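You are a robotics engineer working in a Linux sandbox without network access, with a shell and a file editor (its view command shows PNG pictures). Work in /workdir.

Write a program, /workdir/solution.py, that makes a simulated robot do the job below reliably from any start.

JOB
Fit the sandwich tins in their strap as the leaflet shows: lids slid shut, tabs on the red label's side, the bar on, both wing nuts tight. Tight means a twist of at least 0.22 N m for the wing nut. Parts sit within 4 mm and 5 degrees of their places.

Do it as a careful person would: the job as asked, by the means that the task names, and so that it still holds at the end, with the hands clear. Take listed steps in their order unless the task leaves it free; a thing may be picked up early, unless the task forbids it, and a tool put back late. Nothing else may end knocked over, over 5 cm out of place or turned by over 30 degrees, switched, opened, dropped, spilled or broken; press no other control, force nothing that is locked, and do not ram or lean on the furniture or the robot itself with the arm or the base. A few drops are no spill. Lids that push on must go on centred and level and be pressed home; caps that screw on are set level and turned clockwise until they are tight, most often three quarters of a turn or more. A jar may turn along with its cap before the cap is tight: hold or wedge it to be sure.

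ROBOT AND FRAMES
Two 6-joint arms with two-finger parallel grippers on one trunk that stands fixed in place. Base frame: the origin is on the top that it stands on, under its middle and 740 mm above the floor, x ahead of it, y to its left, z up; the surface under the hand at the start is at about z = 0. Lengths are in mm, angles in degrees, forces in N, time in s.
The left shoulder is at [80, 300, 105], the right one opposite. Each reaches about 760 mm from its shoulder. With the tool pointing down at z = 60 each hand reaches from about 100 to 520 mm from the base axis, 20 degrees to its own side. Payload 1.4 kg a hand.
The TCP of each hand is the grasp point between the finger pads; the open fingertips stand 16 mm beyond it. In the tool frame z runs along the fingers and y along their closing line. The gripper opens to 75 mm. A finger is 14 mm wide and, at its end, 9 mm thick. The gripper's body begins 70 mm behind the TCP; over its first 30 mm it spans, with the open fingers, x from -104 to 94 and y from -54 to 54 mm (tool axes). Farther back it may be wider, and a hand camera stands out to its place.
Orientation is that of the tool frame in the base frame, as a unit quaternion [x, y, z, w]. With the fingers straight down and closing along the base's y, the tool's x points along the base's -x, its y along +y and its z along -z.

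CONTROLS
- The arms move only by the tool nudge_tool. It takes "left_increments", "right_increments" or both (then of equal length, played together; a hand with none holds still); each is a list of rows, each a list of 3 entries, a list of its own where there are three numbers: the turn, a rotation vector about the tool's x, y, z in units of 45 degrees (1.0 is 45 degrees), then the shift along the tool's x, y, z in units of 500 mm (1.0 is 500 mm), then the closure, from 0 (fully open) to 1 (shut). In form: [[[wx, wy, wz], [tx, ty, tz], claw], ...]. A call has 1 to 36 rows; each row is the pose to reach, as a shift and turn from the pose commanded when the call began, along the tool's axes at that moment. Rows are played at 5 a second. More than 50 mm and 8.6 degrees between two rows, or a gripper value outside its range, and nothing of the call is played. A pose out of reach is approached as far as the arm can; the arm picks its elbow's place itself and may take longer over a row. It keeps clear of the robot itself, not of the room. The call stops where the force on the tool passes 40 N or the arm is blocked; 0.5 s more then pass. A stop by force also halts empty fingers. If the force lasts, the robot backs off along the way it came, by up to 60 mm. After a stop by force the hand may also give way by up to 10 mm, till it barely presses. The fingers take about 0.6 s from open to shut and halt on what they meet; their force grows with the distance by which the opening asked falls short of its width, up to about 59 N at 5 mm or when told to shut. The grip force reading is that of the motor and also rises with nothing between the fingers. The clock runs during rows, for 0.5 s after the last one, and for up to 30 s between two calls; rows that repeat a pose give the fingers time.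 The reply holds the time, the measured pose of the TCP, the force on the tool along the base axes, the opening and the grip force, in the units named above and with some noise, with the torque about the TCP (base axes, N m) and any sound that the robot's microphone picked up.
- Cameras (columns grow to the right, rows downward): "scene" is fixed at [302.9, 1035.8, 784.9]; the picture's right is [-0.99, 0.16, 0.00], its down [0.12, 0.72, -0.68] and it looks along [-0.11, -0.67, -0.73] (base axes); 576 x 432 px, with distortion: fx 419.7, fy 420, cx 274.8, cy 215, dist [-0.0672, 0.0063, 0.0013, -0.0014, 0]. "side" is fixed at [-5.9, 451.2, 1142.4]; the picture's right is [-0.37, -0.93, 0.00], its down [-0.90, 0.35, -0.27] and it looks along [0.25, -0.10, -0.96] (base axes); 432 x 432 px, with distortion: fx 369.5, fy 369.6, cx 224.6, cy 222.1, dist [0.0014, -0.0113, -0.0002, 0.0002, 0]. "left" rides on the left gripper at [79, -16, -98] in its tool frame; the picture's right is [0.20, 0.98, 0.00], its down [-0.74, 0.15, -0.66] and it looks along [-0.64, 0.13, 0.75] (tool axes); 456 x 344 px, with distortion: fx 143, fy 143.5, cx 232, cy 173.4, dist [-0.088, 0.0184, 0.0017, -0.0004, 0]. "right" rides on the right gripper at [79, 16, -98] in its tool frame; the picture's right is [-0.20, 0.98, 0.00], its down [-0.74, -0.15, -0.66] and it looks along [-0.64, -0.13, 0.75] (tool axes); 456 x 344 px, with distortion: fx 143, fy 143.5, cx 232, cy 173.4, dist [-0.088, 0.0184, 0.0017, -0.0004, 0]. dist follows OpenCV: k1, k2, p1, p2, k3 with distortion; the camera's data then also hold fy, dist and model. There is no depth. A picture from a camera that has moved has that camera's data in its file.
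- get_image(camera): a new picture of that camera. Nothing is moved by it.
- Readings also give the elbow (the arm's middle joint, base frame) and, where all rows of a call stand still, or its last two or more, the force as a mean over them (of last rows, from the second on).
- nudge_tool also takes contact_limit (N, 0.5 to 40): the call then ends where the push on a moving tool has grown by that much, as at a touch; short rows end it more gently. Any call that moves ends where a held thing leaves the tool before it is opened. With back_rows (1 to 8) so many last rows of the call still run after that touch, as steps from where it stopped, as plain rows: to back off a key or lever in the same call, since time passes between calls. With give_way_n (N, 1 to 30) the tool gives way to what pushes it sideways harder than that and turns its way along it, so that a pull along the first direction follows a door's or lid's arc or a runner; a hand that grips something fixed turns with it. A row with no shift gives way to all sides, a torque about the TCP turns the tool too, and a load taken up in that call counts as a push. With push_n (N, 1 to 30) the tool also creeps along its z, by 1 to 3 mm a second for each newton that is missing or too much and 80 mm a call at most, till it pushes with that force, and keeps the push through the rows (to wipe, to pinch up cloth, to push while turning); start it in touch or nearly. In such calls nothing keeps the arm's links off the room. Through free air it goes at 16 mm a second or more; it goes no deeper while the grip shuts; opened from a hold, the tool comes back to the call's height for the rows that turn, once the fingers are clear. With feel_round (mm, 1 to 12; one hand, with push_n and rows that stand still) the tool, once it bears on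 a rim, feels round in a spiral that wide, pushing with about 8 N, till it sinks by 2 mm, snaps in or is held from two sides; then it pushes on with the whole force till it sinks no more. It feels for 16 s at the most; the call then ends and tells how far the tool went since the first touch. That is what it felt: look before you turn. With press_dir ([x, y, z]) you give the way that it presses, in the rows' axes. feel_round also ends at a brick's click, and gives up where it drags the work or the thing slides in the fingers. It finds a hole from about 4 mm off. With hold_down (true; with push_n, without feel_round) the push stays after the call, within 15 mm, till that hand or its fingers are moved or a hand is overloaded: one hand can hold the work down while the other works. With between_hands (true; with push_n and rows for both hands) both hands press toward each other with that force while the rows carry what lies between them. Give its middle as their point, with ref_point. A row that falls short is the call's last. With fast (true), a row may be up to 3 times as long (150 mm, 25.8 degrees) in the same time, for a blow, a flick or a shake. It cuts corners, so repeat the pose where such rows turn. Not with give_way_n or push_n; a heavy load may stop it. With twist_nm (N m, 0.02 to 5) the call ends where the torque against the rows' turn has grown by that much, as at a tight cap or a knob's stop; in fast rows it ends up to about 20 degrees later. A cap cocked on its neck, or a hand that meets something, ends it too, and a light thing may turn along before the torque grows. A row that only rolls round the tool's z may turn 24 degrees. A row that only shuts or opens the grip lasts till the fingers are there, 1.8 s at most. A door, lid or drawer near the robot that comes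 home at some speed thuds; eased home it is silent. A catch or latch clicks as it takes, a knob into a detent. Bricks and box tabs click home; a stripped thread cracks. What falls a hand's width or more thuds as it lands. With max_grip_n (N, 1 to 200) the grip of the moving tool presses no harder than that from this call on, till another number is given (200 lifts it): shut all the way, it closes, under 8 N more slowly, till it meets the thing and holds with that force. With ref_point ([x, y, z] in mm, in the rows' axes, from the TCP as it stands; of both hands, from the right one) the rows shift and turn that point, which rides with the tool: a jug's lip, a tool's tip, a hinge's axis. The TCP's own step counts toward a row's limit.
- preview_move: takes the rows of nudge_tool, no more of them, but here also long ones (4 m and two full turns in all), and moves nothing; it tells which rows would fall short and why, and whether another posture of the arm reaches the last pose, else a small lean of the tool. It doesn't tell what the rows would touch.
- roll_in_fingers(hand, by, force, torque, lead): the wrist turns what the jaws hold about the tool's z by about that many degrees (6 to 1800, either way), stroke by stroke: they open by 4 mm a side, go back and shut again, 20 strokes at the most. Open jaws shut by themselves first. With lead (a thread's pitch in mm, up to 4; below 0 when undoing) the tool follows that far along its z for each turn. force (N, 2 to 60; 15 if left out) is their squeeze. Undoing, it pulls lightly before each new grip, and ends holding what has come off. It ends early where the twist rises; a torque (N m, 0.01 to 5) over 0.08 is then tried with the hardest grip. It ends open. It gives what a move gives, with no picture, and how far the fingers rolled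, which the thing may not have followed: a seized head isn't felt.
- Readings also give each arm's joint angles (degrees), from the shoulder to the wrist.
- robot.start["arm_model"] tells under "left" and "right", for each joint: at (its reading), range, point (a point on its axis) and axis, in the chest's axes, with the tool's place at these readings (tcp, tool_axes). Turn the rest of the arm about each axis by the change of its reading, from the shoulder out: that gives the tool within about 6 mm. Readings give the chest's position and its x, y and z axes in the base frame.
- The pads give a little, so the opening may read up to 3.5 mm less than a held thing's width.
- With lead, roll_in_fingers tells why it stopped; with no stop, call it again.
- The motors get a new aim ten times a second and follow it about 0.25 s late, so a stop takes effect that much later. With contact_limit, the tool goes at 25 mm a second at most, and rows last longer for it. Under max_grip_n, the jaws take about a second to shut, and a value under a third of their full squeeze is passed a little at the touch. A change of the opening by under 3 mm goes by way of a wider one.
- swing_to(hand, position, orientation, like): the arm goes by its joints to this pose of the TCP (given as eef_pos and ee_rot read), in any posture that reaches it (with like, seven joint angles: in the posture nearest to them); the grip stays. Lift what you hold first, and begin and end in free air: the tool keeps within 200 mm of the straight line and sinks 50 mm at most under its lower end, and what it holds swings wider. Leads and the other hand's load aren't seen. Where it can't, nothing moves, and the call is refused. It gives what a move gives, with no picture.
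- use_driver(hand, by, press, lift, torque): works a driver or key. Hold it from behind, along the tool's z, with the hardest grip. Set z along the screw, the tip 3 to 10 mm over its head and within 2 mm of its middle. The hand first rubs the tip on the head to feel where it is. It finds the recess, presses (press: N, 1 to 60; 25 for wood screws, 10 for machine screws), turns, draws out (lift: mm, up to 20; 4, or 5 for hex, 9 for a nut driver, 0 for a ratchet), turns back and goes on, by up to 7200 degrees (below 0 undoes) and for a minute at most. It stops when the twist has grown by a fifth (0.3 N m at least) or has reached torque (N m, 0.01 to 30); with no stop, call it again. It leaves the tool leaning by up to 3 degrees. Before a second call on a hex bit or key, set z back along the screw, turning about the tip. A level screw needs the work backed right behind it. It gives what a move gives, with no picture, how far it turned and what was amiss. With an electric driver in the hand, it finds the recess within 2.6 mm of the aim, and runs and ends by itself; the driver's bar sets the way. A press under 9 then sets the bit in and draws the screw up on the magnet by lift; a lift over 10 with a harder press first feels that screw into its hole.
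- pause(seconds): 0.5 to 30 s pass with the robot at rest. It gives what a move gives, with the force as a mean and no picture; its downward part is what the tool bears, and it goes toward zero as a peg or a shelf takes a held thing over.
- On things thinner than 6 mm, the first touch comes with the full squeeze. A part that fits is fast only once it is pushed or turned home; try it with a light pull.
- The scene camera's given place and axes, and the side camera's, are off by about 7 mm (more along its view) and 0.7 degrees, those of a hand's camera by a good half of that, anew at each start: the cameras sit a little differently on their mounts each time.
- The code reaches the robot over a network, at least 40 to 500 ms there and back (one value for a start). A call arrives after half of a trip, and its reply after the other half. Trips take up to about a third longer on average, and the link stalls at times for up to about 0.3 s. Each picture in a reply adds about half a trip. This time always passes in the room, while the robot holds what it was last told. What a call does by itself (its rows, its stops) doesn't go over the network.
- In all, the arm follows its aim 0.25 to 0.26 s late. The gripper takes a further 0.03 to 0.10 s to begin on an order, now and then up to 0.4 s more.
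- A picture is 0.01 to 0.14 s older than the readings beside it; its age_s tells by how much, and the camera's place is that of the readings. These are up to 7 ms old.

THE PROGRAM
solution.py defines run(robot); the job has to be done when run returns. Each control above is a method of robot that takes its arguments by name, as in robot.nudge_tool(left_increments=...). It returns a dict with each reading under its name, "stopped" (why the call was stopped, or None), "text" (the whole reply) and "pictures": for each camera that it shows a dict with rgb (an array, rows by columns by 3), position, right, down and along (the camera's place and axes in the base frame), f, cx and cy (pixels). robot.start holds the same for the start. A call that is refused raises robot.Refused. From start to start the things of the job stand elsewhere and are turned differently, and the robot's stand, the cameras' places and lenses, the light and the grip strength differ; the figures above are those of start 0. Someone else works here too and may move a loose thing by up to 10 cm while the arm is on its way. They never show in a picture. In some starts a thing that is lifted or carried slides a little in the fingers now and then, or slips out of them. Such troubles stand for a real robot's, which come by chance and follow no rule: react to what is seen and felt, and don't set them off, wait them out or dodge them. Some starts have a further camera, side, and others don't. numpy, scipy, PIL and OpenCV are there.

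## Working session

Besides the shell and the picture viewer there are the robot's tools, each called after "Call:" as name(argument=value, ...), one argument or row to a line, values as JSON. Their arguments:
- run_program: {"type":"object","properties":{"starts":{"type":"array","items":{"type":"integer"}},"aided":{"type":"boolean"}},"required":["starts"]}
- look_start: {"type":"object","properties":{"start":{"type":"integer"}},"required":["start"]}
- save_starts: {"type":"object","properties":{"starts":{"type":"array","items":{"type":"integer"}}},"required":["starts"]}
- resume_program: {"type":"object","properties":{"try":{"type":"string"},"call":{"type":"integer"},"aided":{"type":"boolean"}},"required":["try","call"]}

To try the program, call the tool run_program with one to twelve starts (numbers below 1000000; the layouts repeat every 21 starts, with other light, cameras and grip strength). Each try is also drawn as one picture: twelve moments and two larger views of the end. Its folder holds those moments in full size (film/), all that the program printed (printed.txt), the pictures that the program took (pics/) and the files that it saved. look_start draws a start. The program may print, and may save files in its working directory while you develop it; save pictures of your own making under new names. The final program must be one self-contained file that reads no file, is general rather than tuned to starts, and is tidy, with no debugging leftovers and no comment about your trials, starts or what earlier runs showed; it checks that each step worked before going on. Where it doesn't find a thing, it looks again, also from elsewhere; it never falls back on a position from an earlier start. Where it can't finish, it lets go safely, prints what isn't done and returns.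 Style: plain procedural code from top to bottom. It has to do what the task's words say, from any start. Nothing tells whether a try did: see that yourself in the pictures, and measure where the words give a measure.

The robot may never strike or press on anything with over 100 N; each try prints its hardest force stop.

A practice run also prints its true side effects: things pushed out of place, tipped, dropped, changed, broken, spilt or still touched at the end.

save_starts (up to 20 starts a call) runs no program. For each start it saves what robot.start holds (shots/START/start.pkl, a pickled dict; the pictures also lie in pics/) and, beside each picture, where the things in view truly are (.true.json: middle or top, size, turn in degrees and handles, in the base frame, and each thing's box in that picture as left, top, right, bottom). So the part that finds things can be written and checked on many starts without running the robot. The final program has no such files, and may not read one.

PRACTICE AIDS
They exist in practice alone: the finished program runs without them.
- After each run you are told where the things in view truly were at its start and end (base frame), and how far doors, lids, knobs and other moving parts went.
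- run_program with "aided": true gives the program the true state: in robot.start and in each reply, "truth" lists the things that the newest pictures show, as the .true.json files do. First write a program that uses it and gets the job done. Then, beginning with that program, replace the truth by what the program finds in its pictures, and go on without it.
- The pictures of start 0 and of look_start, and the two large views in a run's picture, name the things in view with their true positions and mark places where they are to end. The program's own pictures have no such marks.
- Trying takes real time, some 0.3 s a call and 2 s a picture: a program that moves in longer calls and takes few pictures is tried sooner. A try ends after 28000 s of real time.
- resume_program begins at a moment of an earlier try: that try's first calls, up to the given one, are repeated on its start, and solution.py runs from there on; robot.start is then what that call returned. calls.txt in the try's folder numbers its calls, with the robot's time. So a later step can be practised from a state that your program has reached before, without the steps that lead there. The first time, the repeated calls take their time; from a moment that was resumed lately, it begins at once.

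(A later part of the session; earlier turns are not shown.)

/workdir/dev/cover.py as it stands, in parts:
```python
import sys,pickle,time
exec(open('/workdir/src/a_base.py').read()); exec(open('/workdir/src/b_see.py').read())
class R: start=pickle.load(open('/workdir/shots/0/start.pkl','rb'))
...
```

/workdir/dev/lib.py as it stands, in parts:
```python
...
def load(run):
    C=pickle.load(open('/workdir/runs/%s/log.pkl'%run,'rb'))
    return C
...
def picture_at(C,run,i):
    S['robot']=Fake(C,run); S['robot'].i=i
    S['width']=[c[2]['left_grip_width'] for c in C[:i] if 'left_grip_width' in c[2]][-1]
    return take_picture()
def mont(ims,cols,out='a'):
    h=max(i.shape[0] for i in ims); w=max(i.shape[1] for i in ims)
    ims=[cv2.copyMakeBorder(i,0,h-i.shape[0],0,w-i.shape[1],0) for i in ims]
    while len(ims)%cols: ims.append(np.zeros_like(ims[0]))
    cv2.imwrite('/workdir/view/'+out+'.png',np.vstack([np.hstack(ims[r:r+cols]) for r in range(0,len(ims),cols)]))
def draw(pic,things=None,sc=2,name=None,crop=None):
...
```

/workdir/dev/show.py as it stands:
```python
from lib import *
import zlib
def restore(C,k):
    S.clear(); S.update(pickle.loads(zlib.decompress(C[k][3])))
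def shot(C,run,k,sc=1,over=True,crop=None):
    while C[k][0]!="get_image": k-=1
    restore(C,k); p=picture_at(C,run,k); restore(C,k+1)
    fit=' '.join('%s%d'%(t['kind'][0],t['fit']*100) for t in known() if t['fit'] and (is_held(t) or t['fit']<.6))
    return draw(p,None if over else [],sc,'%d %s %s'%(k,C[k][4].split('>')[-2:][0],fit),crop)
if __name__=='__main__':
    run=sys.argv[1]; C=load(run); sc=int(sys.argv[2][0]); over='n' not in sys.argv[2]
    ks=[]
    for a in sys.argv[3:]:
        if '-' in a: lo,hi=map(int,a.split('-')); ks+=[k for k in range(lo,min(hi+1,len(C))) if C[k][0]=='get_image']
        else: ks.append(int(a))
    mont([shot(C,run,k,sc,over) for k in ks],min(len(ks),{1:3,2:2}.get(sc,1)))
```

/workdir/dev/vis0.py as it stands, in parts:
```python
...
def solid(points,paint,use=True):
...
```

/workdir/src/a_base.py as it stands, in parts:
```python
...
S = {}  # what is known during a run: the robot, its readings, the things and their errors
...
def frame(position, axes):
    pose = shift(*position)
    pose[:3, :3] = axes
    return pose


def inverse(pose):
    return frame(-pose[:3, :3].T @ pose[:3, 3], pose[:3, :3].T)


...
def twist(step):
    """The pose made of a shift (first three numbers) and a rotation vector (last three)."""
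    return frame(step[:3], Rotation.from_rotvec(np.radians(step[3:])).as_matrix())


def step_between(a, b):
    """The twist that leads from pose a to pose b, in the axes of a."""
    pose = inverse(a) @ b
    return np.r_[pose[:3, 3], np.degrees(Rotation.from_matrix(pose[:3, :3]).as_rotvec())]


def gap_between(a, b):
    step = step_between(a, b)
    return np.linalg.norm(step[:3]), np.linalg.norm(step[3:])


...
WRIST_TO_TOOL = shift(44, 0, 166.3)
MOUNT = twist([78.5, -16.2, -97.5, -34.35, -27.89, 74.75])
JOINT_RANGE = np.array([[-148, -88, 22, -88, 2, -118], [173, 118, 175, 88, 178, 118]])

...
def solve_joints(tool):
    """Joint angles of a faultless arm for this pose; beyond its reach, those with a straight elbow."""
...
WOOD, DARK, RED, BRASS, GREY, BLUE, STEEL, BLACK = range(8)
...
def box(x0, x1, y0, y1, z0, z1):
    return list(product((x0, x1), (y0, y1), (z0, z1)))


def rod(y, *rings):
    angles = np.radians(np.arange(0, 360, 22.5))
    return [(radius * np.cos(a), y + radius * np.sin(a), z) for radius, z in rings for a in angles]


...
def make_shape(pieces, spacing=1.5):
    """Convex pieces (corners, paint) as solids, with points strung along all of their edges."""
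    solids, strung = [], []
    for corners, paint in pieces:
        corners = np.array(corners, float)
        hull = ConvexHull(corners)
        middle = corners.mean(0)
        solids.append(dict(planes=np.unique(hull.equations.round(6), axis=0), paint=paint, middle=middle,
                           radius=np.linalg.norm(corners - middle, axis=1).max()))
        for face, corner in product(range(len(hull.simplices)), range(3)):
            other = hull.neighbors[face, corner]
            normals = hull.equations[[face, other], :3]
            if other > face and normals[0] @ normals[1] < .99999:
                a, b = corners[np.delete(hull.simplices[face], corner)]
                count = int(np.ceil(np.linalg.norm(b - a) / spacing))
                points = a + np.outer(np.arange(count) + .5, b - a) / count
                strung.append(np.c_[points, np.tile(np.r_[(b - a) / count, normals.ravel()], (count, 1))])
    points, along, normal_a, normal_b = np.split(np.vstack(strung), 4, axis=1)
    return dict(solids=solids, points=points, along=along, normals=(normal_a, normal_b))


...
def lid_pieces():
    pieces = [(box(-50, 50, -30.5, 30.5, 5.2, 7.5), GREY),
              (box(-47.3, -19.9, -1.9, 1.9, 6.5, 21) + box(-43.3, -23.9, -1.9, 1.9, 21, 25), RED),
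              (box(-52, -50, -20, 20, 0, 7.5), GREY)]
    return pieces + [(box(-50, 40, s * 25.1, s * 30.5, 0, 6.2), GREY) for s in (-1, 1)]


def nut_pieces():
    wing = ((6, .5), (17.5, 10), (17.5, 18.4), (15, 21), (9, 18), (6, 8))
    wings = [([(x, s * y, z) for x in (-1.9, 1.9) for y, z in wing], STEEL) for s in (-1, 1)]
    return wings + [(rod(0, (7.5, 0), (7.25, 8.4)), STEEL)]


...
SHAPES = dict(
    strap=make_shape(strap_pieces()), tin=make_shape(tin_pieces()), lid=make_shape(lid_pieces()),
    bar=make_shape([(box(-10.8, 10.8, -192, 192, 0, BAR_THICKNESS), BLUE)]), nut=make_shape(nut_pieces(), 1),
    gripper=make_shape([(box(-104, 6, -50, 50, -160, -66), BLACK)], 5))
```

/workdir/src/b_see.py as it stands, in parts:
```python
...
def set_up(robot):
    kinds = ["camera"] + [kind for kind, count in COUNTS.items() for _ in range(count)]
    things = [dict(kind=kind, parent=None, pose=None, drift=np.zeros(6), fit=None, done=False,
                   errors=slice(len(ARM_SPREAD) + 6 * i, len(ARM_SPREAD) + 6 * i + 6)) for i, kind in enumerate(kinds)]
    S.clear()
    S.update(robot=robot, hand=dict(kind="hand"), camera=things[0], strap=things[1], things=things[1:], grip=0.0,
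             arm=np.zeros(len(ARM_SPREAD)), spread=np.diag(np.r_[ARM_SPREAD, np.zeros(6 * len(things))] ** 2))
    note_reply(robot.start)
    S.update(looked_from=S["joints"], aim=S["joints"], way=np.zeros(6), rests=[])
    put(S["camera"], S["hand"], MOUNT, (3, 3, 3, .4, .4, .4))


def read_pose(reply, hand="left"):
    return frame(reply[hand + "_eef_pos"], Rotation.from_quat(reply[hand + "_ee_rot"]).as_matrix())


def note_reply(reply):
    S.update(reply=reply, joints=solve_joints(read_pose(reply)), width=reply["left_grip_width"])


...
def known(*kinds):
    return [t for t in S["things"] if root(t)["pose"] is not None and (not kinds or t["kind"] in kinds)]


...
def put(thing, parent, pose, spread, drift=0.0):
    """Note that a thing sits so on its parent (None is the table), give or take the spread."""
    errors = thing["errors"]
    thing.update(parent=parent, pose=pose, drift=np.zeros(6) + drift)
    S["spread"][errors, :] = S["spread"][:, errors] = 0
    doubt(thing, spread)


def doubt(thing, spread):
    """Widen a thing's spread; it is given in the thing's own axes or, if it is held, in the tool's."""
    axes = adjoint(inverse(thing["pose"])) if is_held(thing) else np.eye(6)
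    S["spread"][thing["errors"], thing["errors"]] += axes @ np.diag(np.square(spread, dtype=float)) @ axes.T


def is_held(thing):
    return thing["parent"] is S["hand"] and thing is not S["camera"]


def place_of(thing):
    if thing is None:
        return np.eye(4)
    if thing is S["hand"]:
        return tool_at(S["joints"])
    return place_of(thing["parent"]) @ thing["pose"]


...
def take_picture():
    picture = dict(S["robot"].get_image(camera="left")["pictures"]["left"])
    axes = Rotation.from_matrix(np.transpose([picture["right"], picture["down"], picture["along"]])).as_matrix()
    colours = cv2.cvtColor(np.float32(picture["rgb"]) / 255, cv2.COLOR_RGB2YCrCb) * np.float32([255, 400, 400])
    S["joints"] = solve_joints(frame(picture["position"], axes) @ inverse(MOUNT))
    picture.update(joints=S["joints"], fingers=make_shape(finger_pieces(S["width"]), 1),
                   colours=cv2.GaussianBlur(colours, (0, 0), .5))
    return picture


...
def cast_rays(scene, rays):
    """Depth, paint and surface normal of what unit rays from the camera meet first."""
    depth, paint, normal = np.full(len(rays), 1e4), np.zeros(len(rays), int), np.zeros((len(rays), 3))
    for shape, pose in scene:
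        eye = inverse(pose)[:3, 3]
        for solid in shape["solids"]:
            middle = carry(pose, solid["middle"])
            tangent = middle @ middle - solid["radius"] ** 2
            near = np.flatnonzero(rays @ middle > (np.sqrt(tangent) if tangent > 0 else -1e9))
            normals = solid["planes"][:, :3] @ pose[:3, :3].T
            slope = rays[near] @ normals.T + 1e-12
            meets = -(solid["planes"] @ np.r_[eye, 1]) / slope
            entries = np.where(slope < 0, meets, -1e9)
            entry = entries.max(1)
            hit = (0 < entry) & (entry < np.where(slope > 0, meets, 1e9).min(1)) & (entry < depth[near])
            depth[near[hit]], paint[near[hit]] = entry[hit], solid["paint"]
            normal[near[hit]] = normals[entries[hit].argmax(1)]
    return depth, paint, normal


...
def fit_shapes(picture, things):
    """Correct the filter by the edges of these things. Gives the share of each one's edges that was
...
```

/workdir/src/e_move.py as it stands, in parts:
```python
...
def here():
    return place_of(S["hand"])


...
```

```bash
cd /workdir && cp -r src src_v1 && python - <<'E'
import re
def sub(p,a,b,n=1):
    s=open(p).read(); assert s.count(a)>=1,(p,a); open(p,'w').write(s.replace(a,b) if n==0 else s.replace(a,b,n))
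A='src/a_base.py'; B='src/b_see.py'
sub(A,'''        middle = corners.mean(0)
        solids.append(dict(planes=np.unique(hull.equations.round(6), axis=0), paint=paint, middle=middle,
                           radius=np.linalg.norm(corners - middle, axis=1).max()))''','''        middle, planes = corners.mean(0), np.unique(hull.equations.round(6), axis=0)
        paints = np.where((paint == GREY) & (planes[:, 2] < .9), STEEL, paint)  # its sides mirror the table
        solids.append(dict(planes=planes, paints=paints, middle=middle,
                           radius=np.linalg.norm(corners - middle, axis=1).max()))''')
sub(A,"box(-50, 50, -30.5, 30.5, 5.2, 7.5), GREY","box(-52, 50, -30.5, 30.5, 5.2, 7.5), GREY")
sub(A,"box(-52, -50, -20, 20, 0, 7.5), GREY","box(-52, -50, -20, 20, 0, 6.2), GREY")
sub(B,'''            depth[near[hit]], paint[near[hit]] = entry[hit], solid["paint"]
            normal[near[hit]] = normals[entries[hit].argmax(1)]''','''            face = entries[hit].argmax(1)
            depth[near[hit]], paint[near[hit]], normal[near[hit]] = entry[hit], solid["paints"][face], normals[face]''')
sub(B,'''    S.update(looked_from=S["joints"], aim=S["joints"], way=np.zeros(6), rests=[])
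    put(S["camera"], S["hand"], MOUNT, (3, 3, 3, .4, .4, .4))''','''    S.update(looked_from=S["joints"], aim=S["joints"], way=np.zeros(6), rests=[], mounts=[])
    put(S["camera"], S["hand"], given_mount(robot.start["pictures"]["left"]), (3, 3, 3, .4, .4, .4))''')
sub(B,'''def note_reply(reply):''','''def given_pose(picture):
    axes = np.transpose([picture["right"], picture["down"], picture["along"]])
    return frame(picture["position"], Rotation.from_matrix(axes).as_matrix())


def given_mount(picture):
    """Where the robot takes its camera to be on the tool, as a mean over all pictures up to this one."""
    S["mounts"].append(step_between(read_pose(S["reply"]), given_pose(picture)))
    return twist(np.median(S["mounts"], axis=0))


def note_reply(reply):''')
sub(B,'''    axes = Rotation.from_matrix(np.transpose([picture["right"], picture["down"], picture["along"]])).as_matrix()
''','')
sub(B,'''solve_joints(frame(picture["position"], axes) @ inverse(MOUNT))''','''solve_joints(given_pose(picture) @ inverse(given_mount(picture)))''')
sub(A,'''MOUNT = twist([78.5, -16.2, -97.5, -34.35, -27.89, 74.75])\n''','')
E
grep -n "MOUNT" src/*.py dev/*.py | cut -c1-120; cat > dev/t14.py <<'E'
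# share of edges with the present shapes, refitted from the logged state (things on the table and held)
from show import *
import collections
res=collections.defaultdict(list)
for run in sys.argv[2:]:
    C=load(run)
    for k in range(30,len(C)-1):
        if C[k][0]!='get_image' or k%3: continue
        restore(C,k+1); T=[t for t in known(sys.argv[1]) if t['fit'] is not None]
        if not T: continue
        old=[t['fit'] for t in T]; j=S['joints']; p=picture_at(C,run,k); restore(C,k+1); p['joints']=j
        T=[t for t in known(sys.argv[1]) if t['fit'] is not None]
        for t in T: doubt(t,(.7,.7,.3,.3,.3,.7))
        before=[t['pose'] for t in T]
        new=fit_shapes(p,T)
        for t,o,n,b in zip(T,old,new,before):
            if n is not None and o>.4: res['held' if is_held(t) else 'table' if t['parent'] is None else 'on'].append(np.r_[o,n,step_between(b,t['pose'])])
for k,v in res.items():
    v=np.array(v); print(k,len(v),'old',np.percentile(v[:,0],[2,10,50]),'new',np.percentile(v[:,1],[2,10,50]),'shift',v[:,2:].mean(0),v[:,2:].std(0))
E
cd dev; python - <<'E'
s=open('lib.py').read()
s=s.replace("    return take_picture()\n","""    S['reply']=[c[2] for c in C[:i] if 'left_eef_pos' in c[2]][-1]; S.setdefault('mounts',[])
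    return take_picture()
""")
open('lib.py','w').write(s)
E
export OMP_NUM_THREADS=1; (python t14.py lid 014_start{3,8,13} > o1.txt 2>&1 & python t14.py nut 014_start{0,8,15} > o2.txt 2>&1; wait); cat o1.txt o2.txt
```

```text
dev/cover.py:8:    V=inverse(T@MOUNT); Q=carry(V,g); ok=in_picture(pic,Q,8)
dev/cover.py:9:    d,p,n=cast_rays([(fing,inverse(MOUNT)),(SHAPES['gripper'],inverse(MOUNT))],Q/np.linalg.norm(Q,axis=1)
dev/t4.py:7:            t=time.time(); print(fit_shapes(p,[S['hand']]),step_between(MOUNT,S['camera']['pose']),time.time
table 148 old [0.66 0.73 0.79] new [0.7  0.77 0.81] shift [-0.1   0.01 -0.02 -0.02 -0.05  0.  ] [0.52 0.14 0.07 0.06 0.07 0.13]
held 59 old [0.57 0.6  0.77] new [0.5  0.53 0.82] shift [-0.12  0.01 -0.09 -0.01 -0.05  0.05] [1.11 0.08 0.17 0.16 0.47 0.11]
on 227 old [0.65 0.73 0.81] new [0.69 0.74 0.82] shift [ 0.04  0.   -0.01 -0.    0.02 -0.02] [0.12 0.11 0.06 0.06 0.07 0.14]
table 71 old [0.45 0.51 0.74] new [0.46 0.53 0.74] shift [-0.04 -0.09  0.01  0.    0.   -0.11] [0.12 0.26 0.03 0.01 0.02 0.31]
held 18 old [0.68 0.71 0.76] new [0.69 0.72 0.78] shift [ 0.03  0.02 -0.06 -0.08  0.   -0.02] [0.11 0.08 0.07 0.1  0.3  0.12]
on 39 old [0.66 0.71 0.74] new [0.67 0.7  0.77] shift [-0.04  0.    0.04  0.01 -0.08 -0.19] [0.1  0.11 0.12 0.09 0.08 0.58]
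```

```bash
cd /workdir; export OMP_NUM_THREADS=1; cp src/a_base.py /tmp/a_keep.py; sed -i 's/(rod(0, (7.5, 0), (7.25, 8.4)), STEEL)/(rod(0, (7.5, 0), (7.25, 8.4)), GREY)/' src/a_base.py; cd dev; python t14.py nut 014_start{0,8,15}; python - <<'E'
from show import *
ims=[]
for run,ks in (('014_start13',(407,410,422)),('014_start15',(521,534,560)),('014_start0',(350,353,364))):
    C=load(run)
    for k in ks:
        while C[k][0]!='get_image': k-=1
        if run=='014_start13' and k>407:
            restore(C,410); H=[t for t in known() if is_held(t)][0]['pose']
        restore(C,k+1); j=S['joints']; p=picture_at(C,run,k); restore(C,k+1); p['joints']=j; S['joints']=j
        t=min(known('nut'),key=lambda t:gap_between(place_of(t),here())[0])
        if run=='014_start13' and k>407: put(t,S['hand'],H,(.8,.3,.6,1,1.5,3))
        f=fit_shapes(p,[t]); im=draw(p,[t],8,'')[1180:1660,1580:2160].copy(); cv2.putText(im,'%.2f'%f[0],(10,30),0,1,(255,0,255),2); ims.append(im)
mont(ims,3)
E
```

```text
table 72 old [0.45 0.51 0.73] new [0.5  0.57 0.74] shift [-0.05 -0.13  0.03  0.    0.   -0.1 ] [0.19 0.36 0.03 0.01 0.01 0.31]
held 18 old [0.68 0.71 0.76] new [0.71 0.73 0.78] shift [ 0.07  0.05 -0.06 -0.06  0.09 -0.03] [0.1  0.1  0.11 0.08 0.38 0.14]
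on 39 old [0.66 0.71 0.74] new [0.63 0.66 0.76] shift [-0.07  0.02  0.09  0.   -0.09 -0.09] [0.14 0.12 0.12 0.11 0.09 0.58]
```

View /workdir/view/a.png

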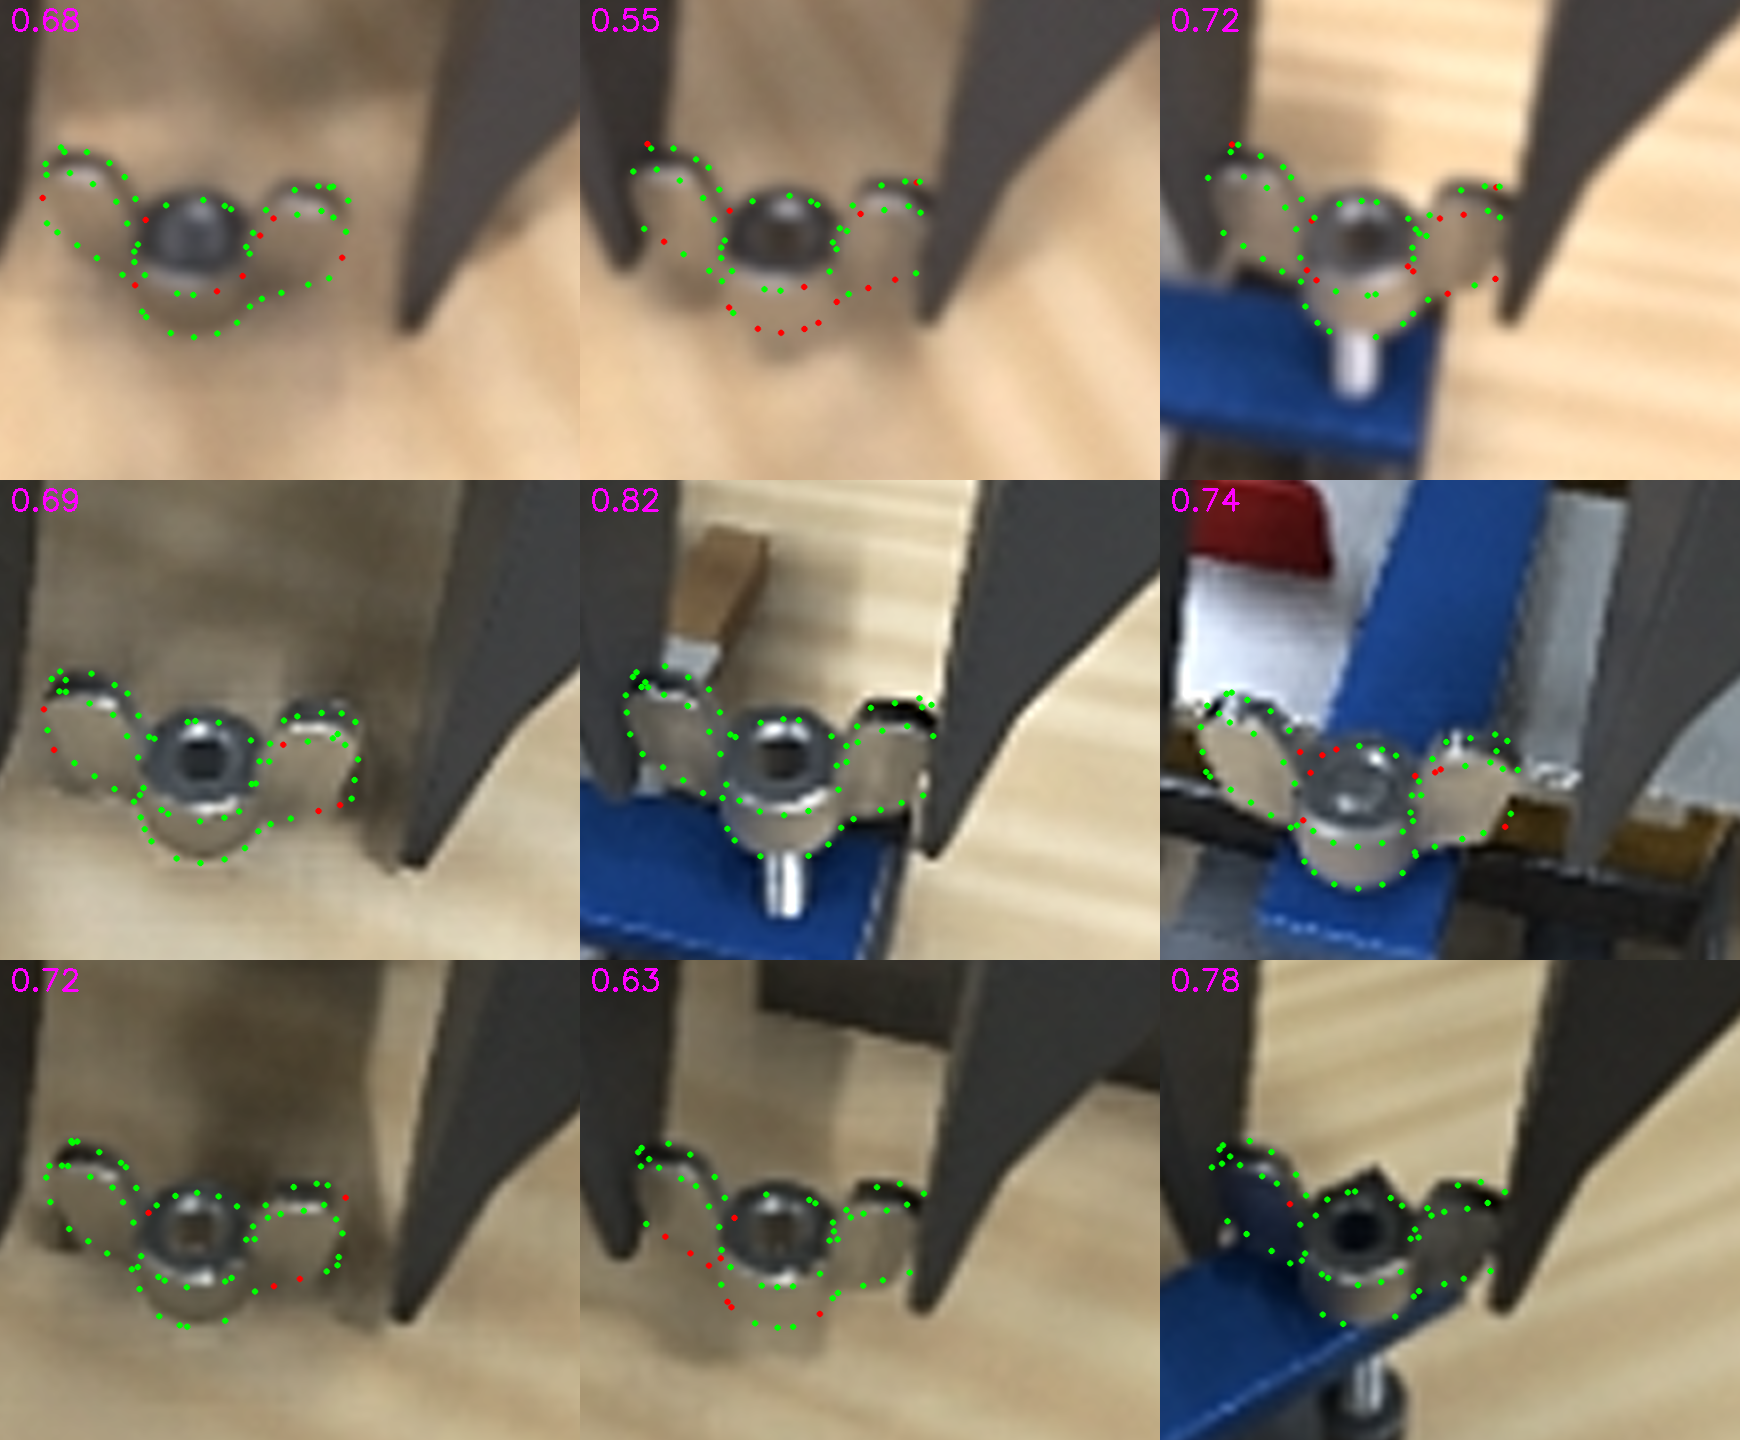

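```bash
cd /workdir/dev; export OMP_NUM_THREADS=1; python - <<'E'
from show import *
import copy
cases=[]
for run,ks in (('014_start13',(403,405,407)),('014_start15',(517,521,524,530,534,538,560,600,641,650,655,662,670,700,740)),('014_start0',(346,350,353,364))):
    C=load(run)
    for k in ks:
        while C[k][0]!='get_image': k-=1
        restore(C,k+1); j=S['joints']; p=picture_at(C,run,k); p['joints']=j; cases.append((C,k,p))
wing0=((6, .5), (17.5, 10), (17.5, 18.4), (15, 21), (9, 18), (6, 8))
for paint in (GREY,STEEL):
  for r,h in ((7.25,8.4),(7.25,9.2),(7.25,10),(6.8,9.2),(6.8,10),(6.4,10),(6.8,10.8)):
    SHAPES['nut']=make_shape([([(x, s * y, z) for x in (-1.9, 1.9) for y, z in wing0], STEEL) for s in (-1, 1)]+[(rod(0,(7.5,0),(r,h)),paint)],1)
    F=[];D=[]
    for C,k,p in cases:
        restore(C,k+1); t=min(known('nut'),key=lambda t:gap_between(place_of(t),here())[0]); doubt(t,(.5,.5,.3,.3,.3,.7)); b=t['pose']
        F.append(fit_shapes(p,[t])[0]); D.append(step_between(b,t['pose']))
    print(paint,r,h,np.mean(F).round(3),np.min(F).round(2),np.mean(D,0))
E
```

```text
4 7.25 8.4 0.735 0.57 [ 0.07 -0.02  0.03 -0.02  0.1  -0.16]
4 7.25 9.2 0.753 0.65 [ 0.05  0.02  0.02 -0.01  0.07 -0.15]
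4 7.25 10 0.763 0.68 [ 0.04  0.01 -0.   -0.02  0.04 -0.16]
4 6.8 9.2 0.757 0.68 [ 0.03  0.02  0.01 -0.01  0.08 -0.18]
4 6.8 10 0.764 0.68 [ 0.05  0.01  0.01 -0.01  0.02 -0.18]
4 6.4 10 0.76 0.69 [ 0.02  0.   -0.01 -0.01  0.03 -0.21]
4 6.8 10.8 0.768 0.68 [ 0.03 -0.   -0.02 -0.01 -0.   -0.23]
6 7.25 8.4 0.736 0.6 [ 0.01 -0.04 -0.01 -0.02  0.07 -0.17]
6 7.25 9.2 0.747 0.63 [ 0.01 -0.02  0.   -0.01  0.04 -0.15]
6 7.25 10 0.756 0.66 [ 0.03 -0.   -0.   -0.01  0.02 -0.18]
6 6.8 9.2 0.75 0.65 [-0.01 -0.03 -0.02 -0.02  0.08 -0.17]
6 6.8 10 0.752 0.66 [ 0.03 -0.01 -0.   -0.02  0.02 -0.17]
6 6.4 10 0.749 0.65 [ 0.01 -0.03 -0.02 -0.02  0.03 -0.18]
6 6.8 10.8 0.759 0.65 [ 0.03 -0.01 -0.02 -0.01  0.01 -0.21]
```

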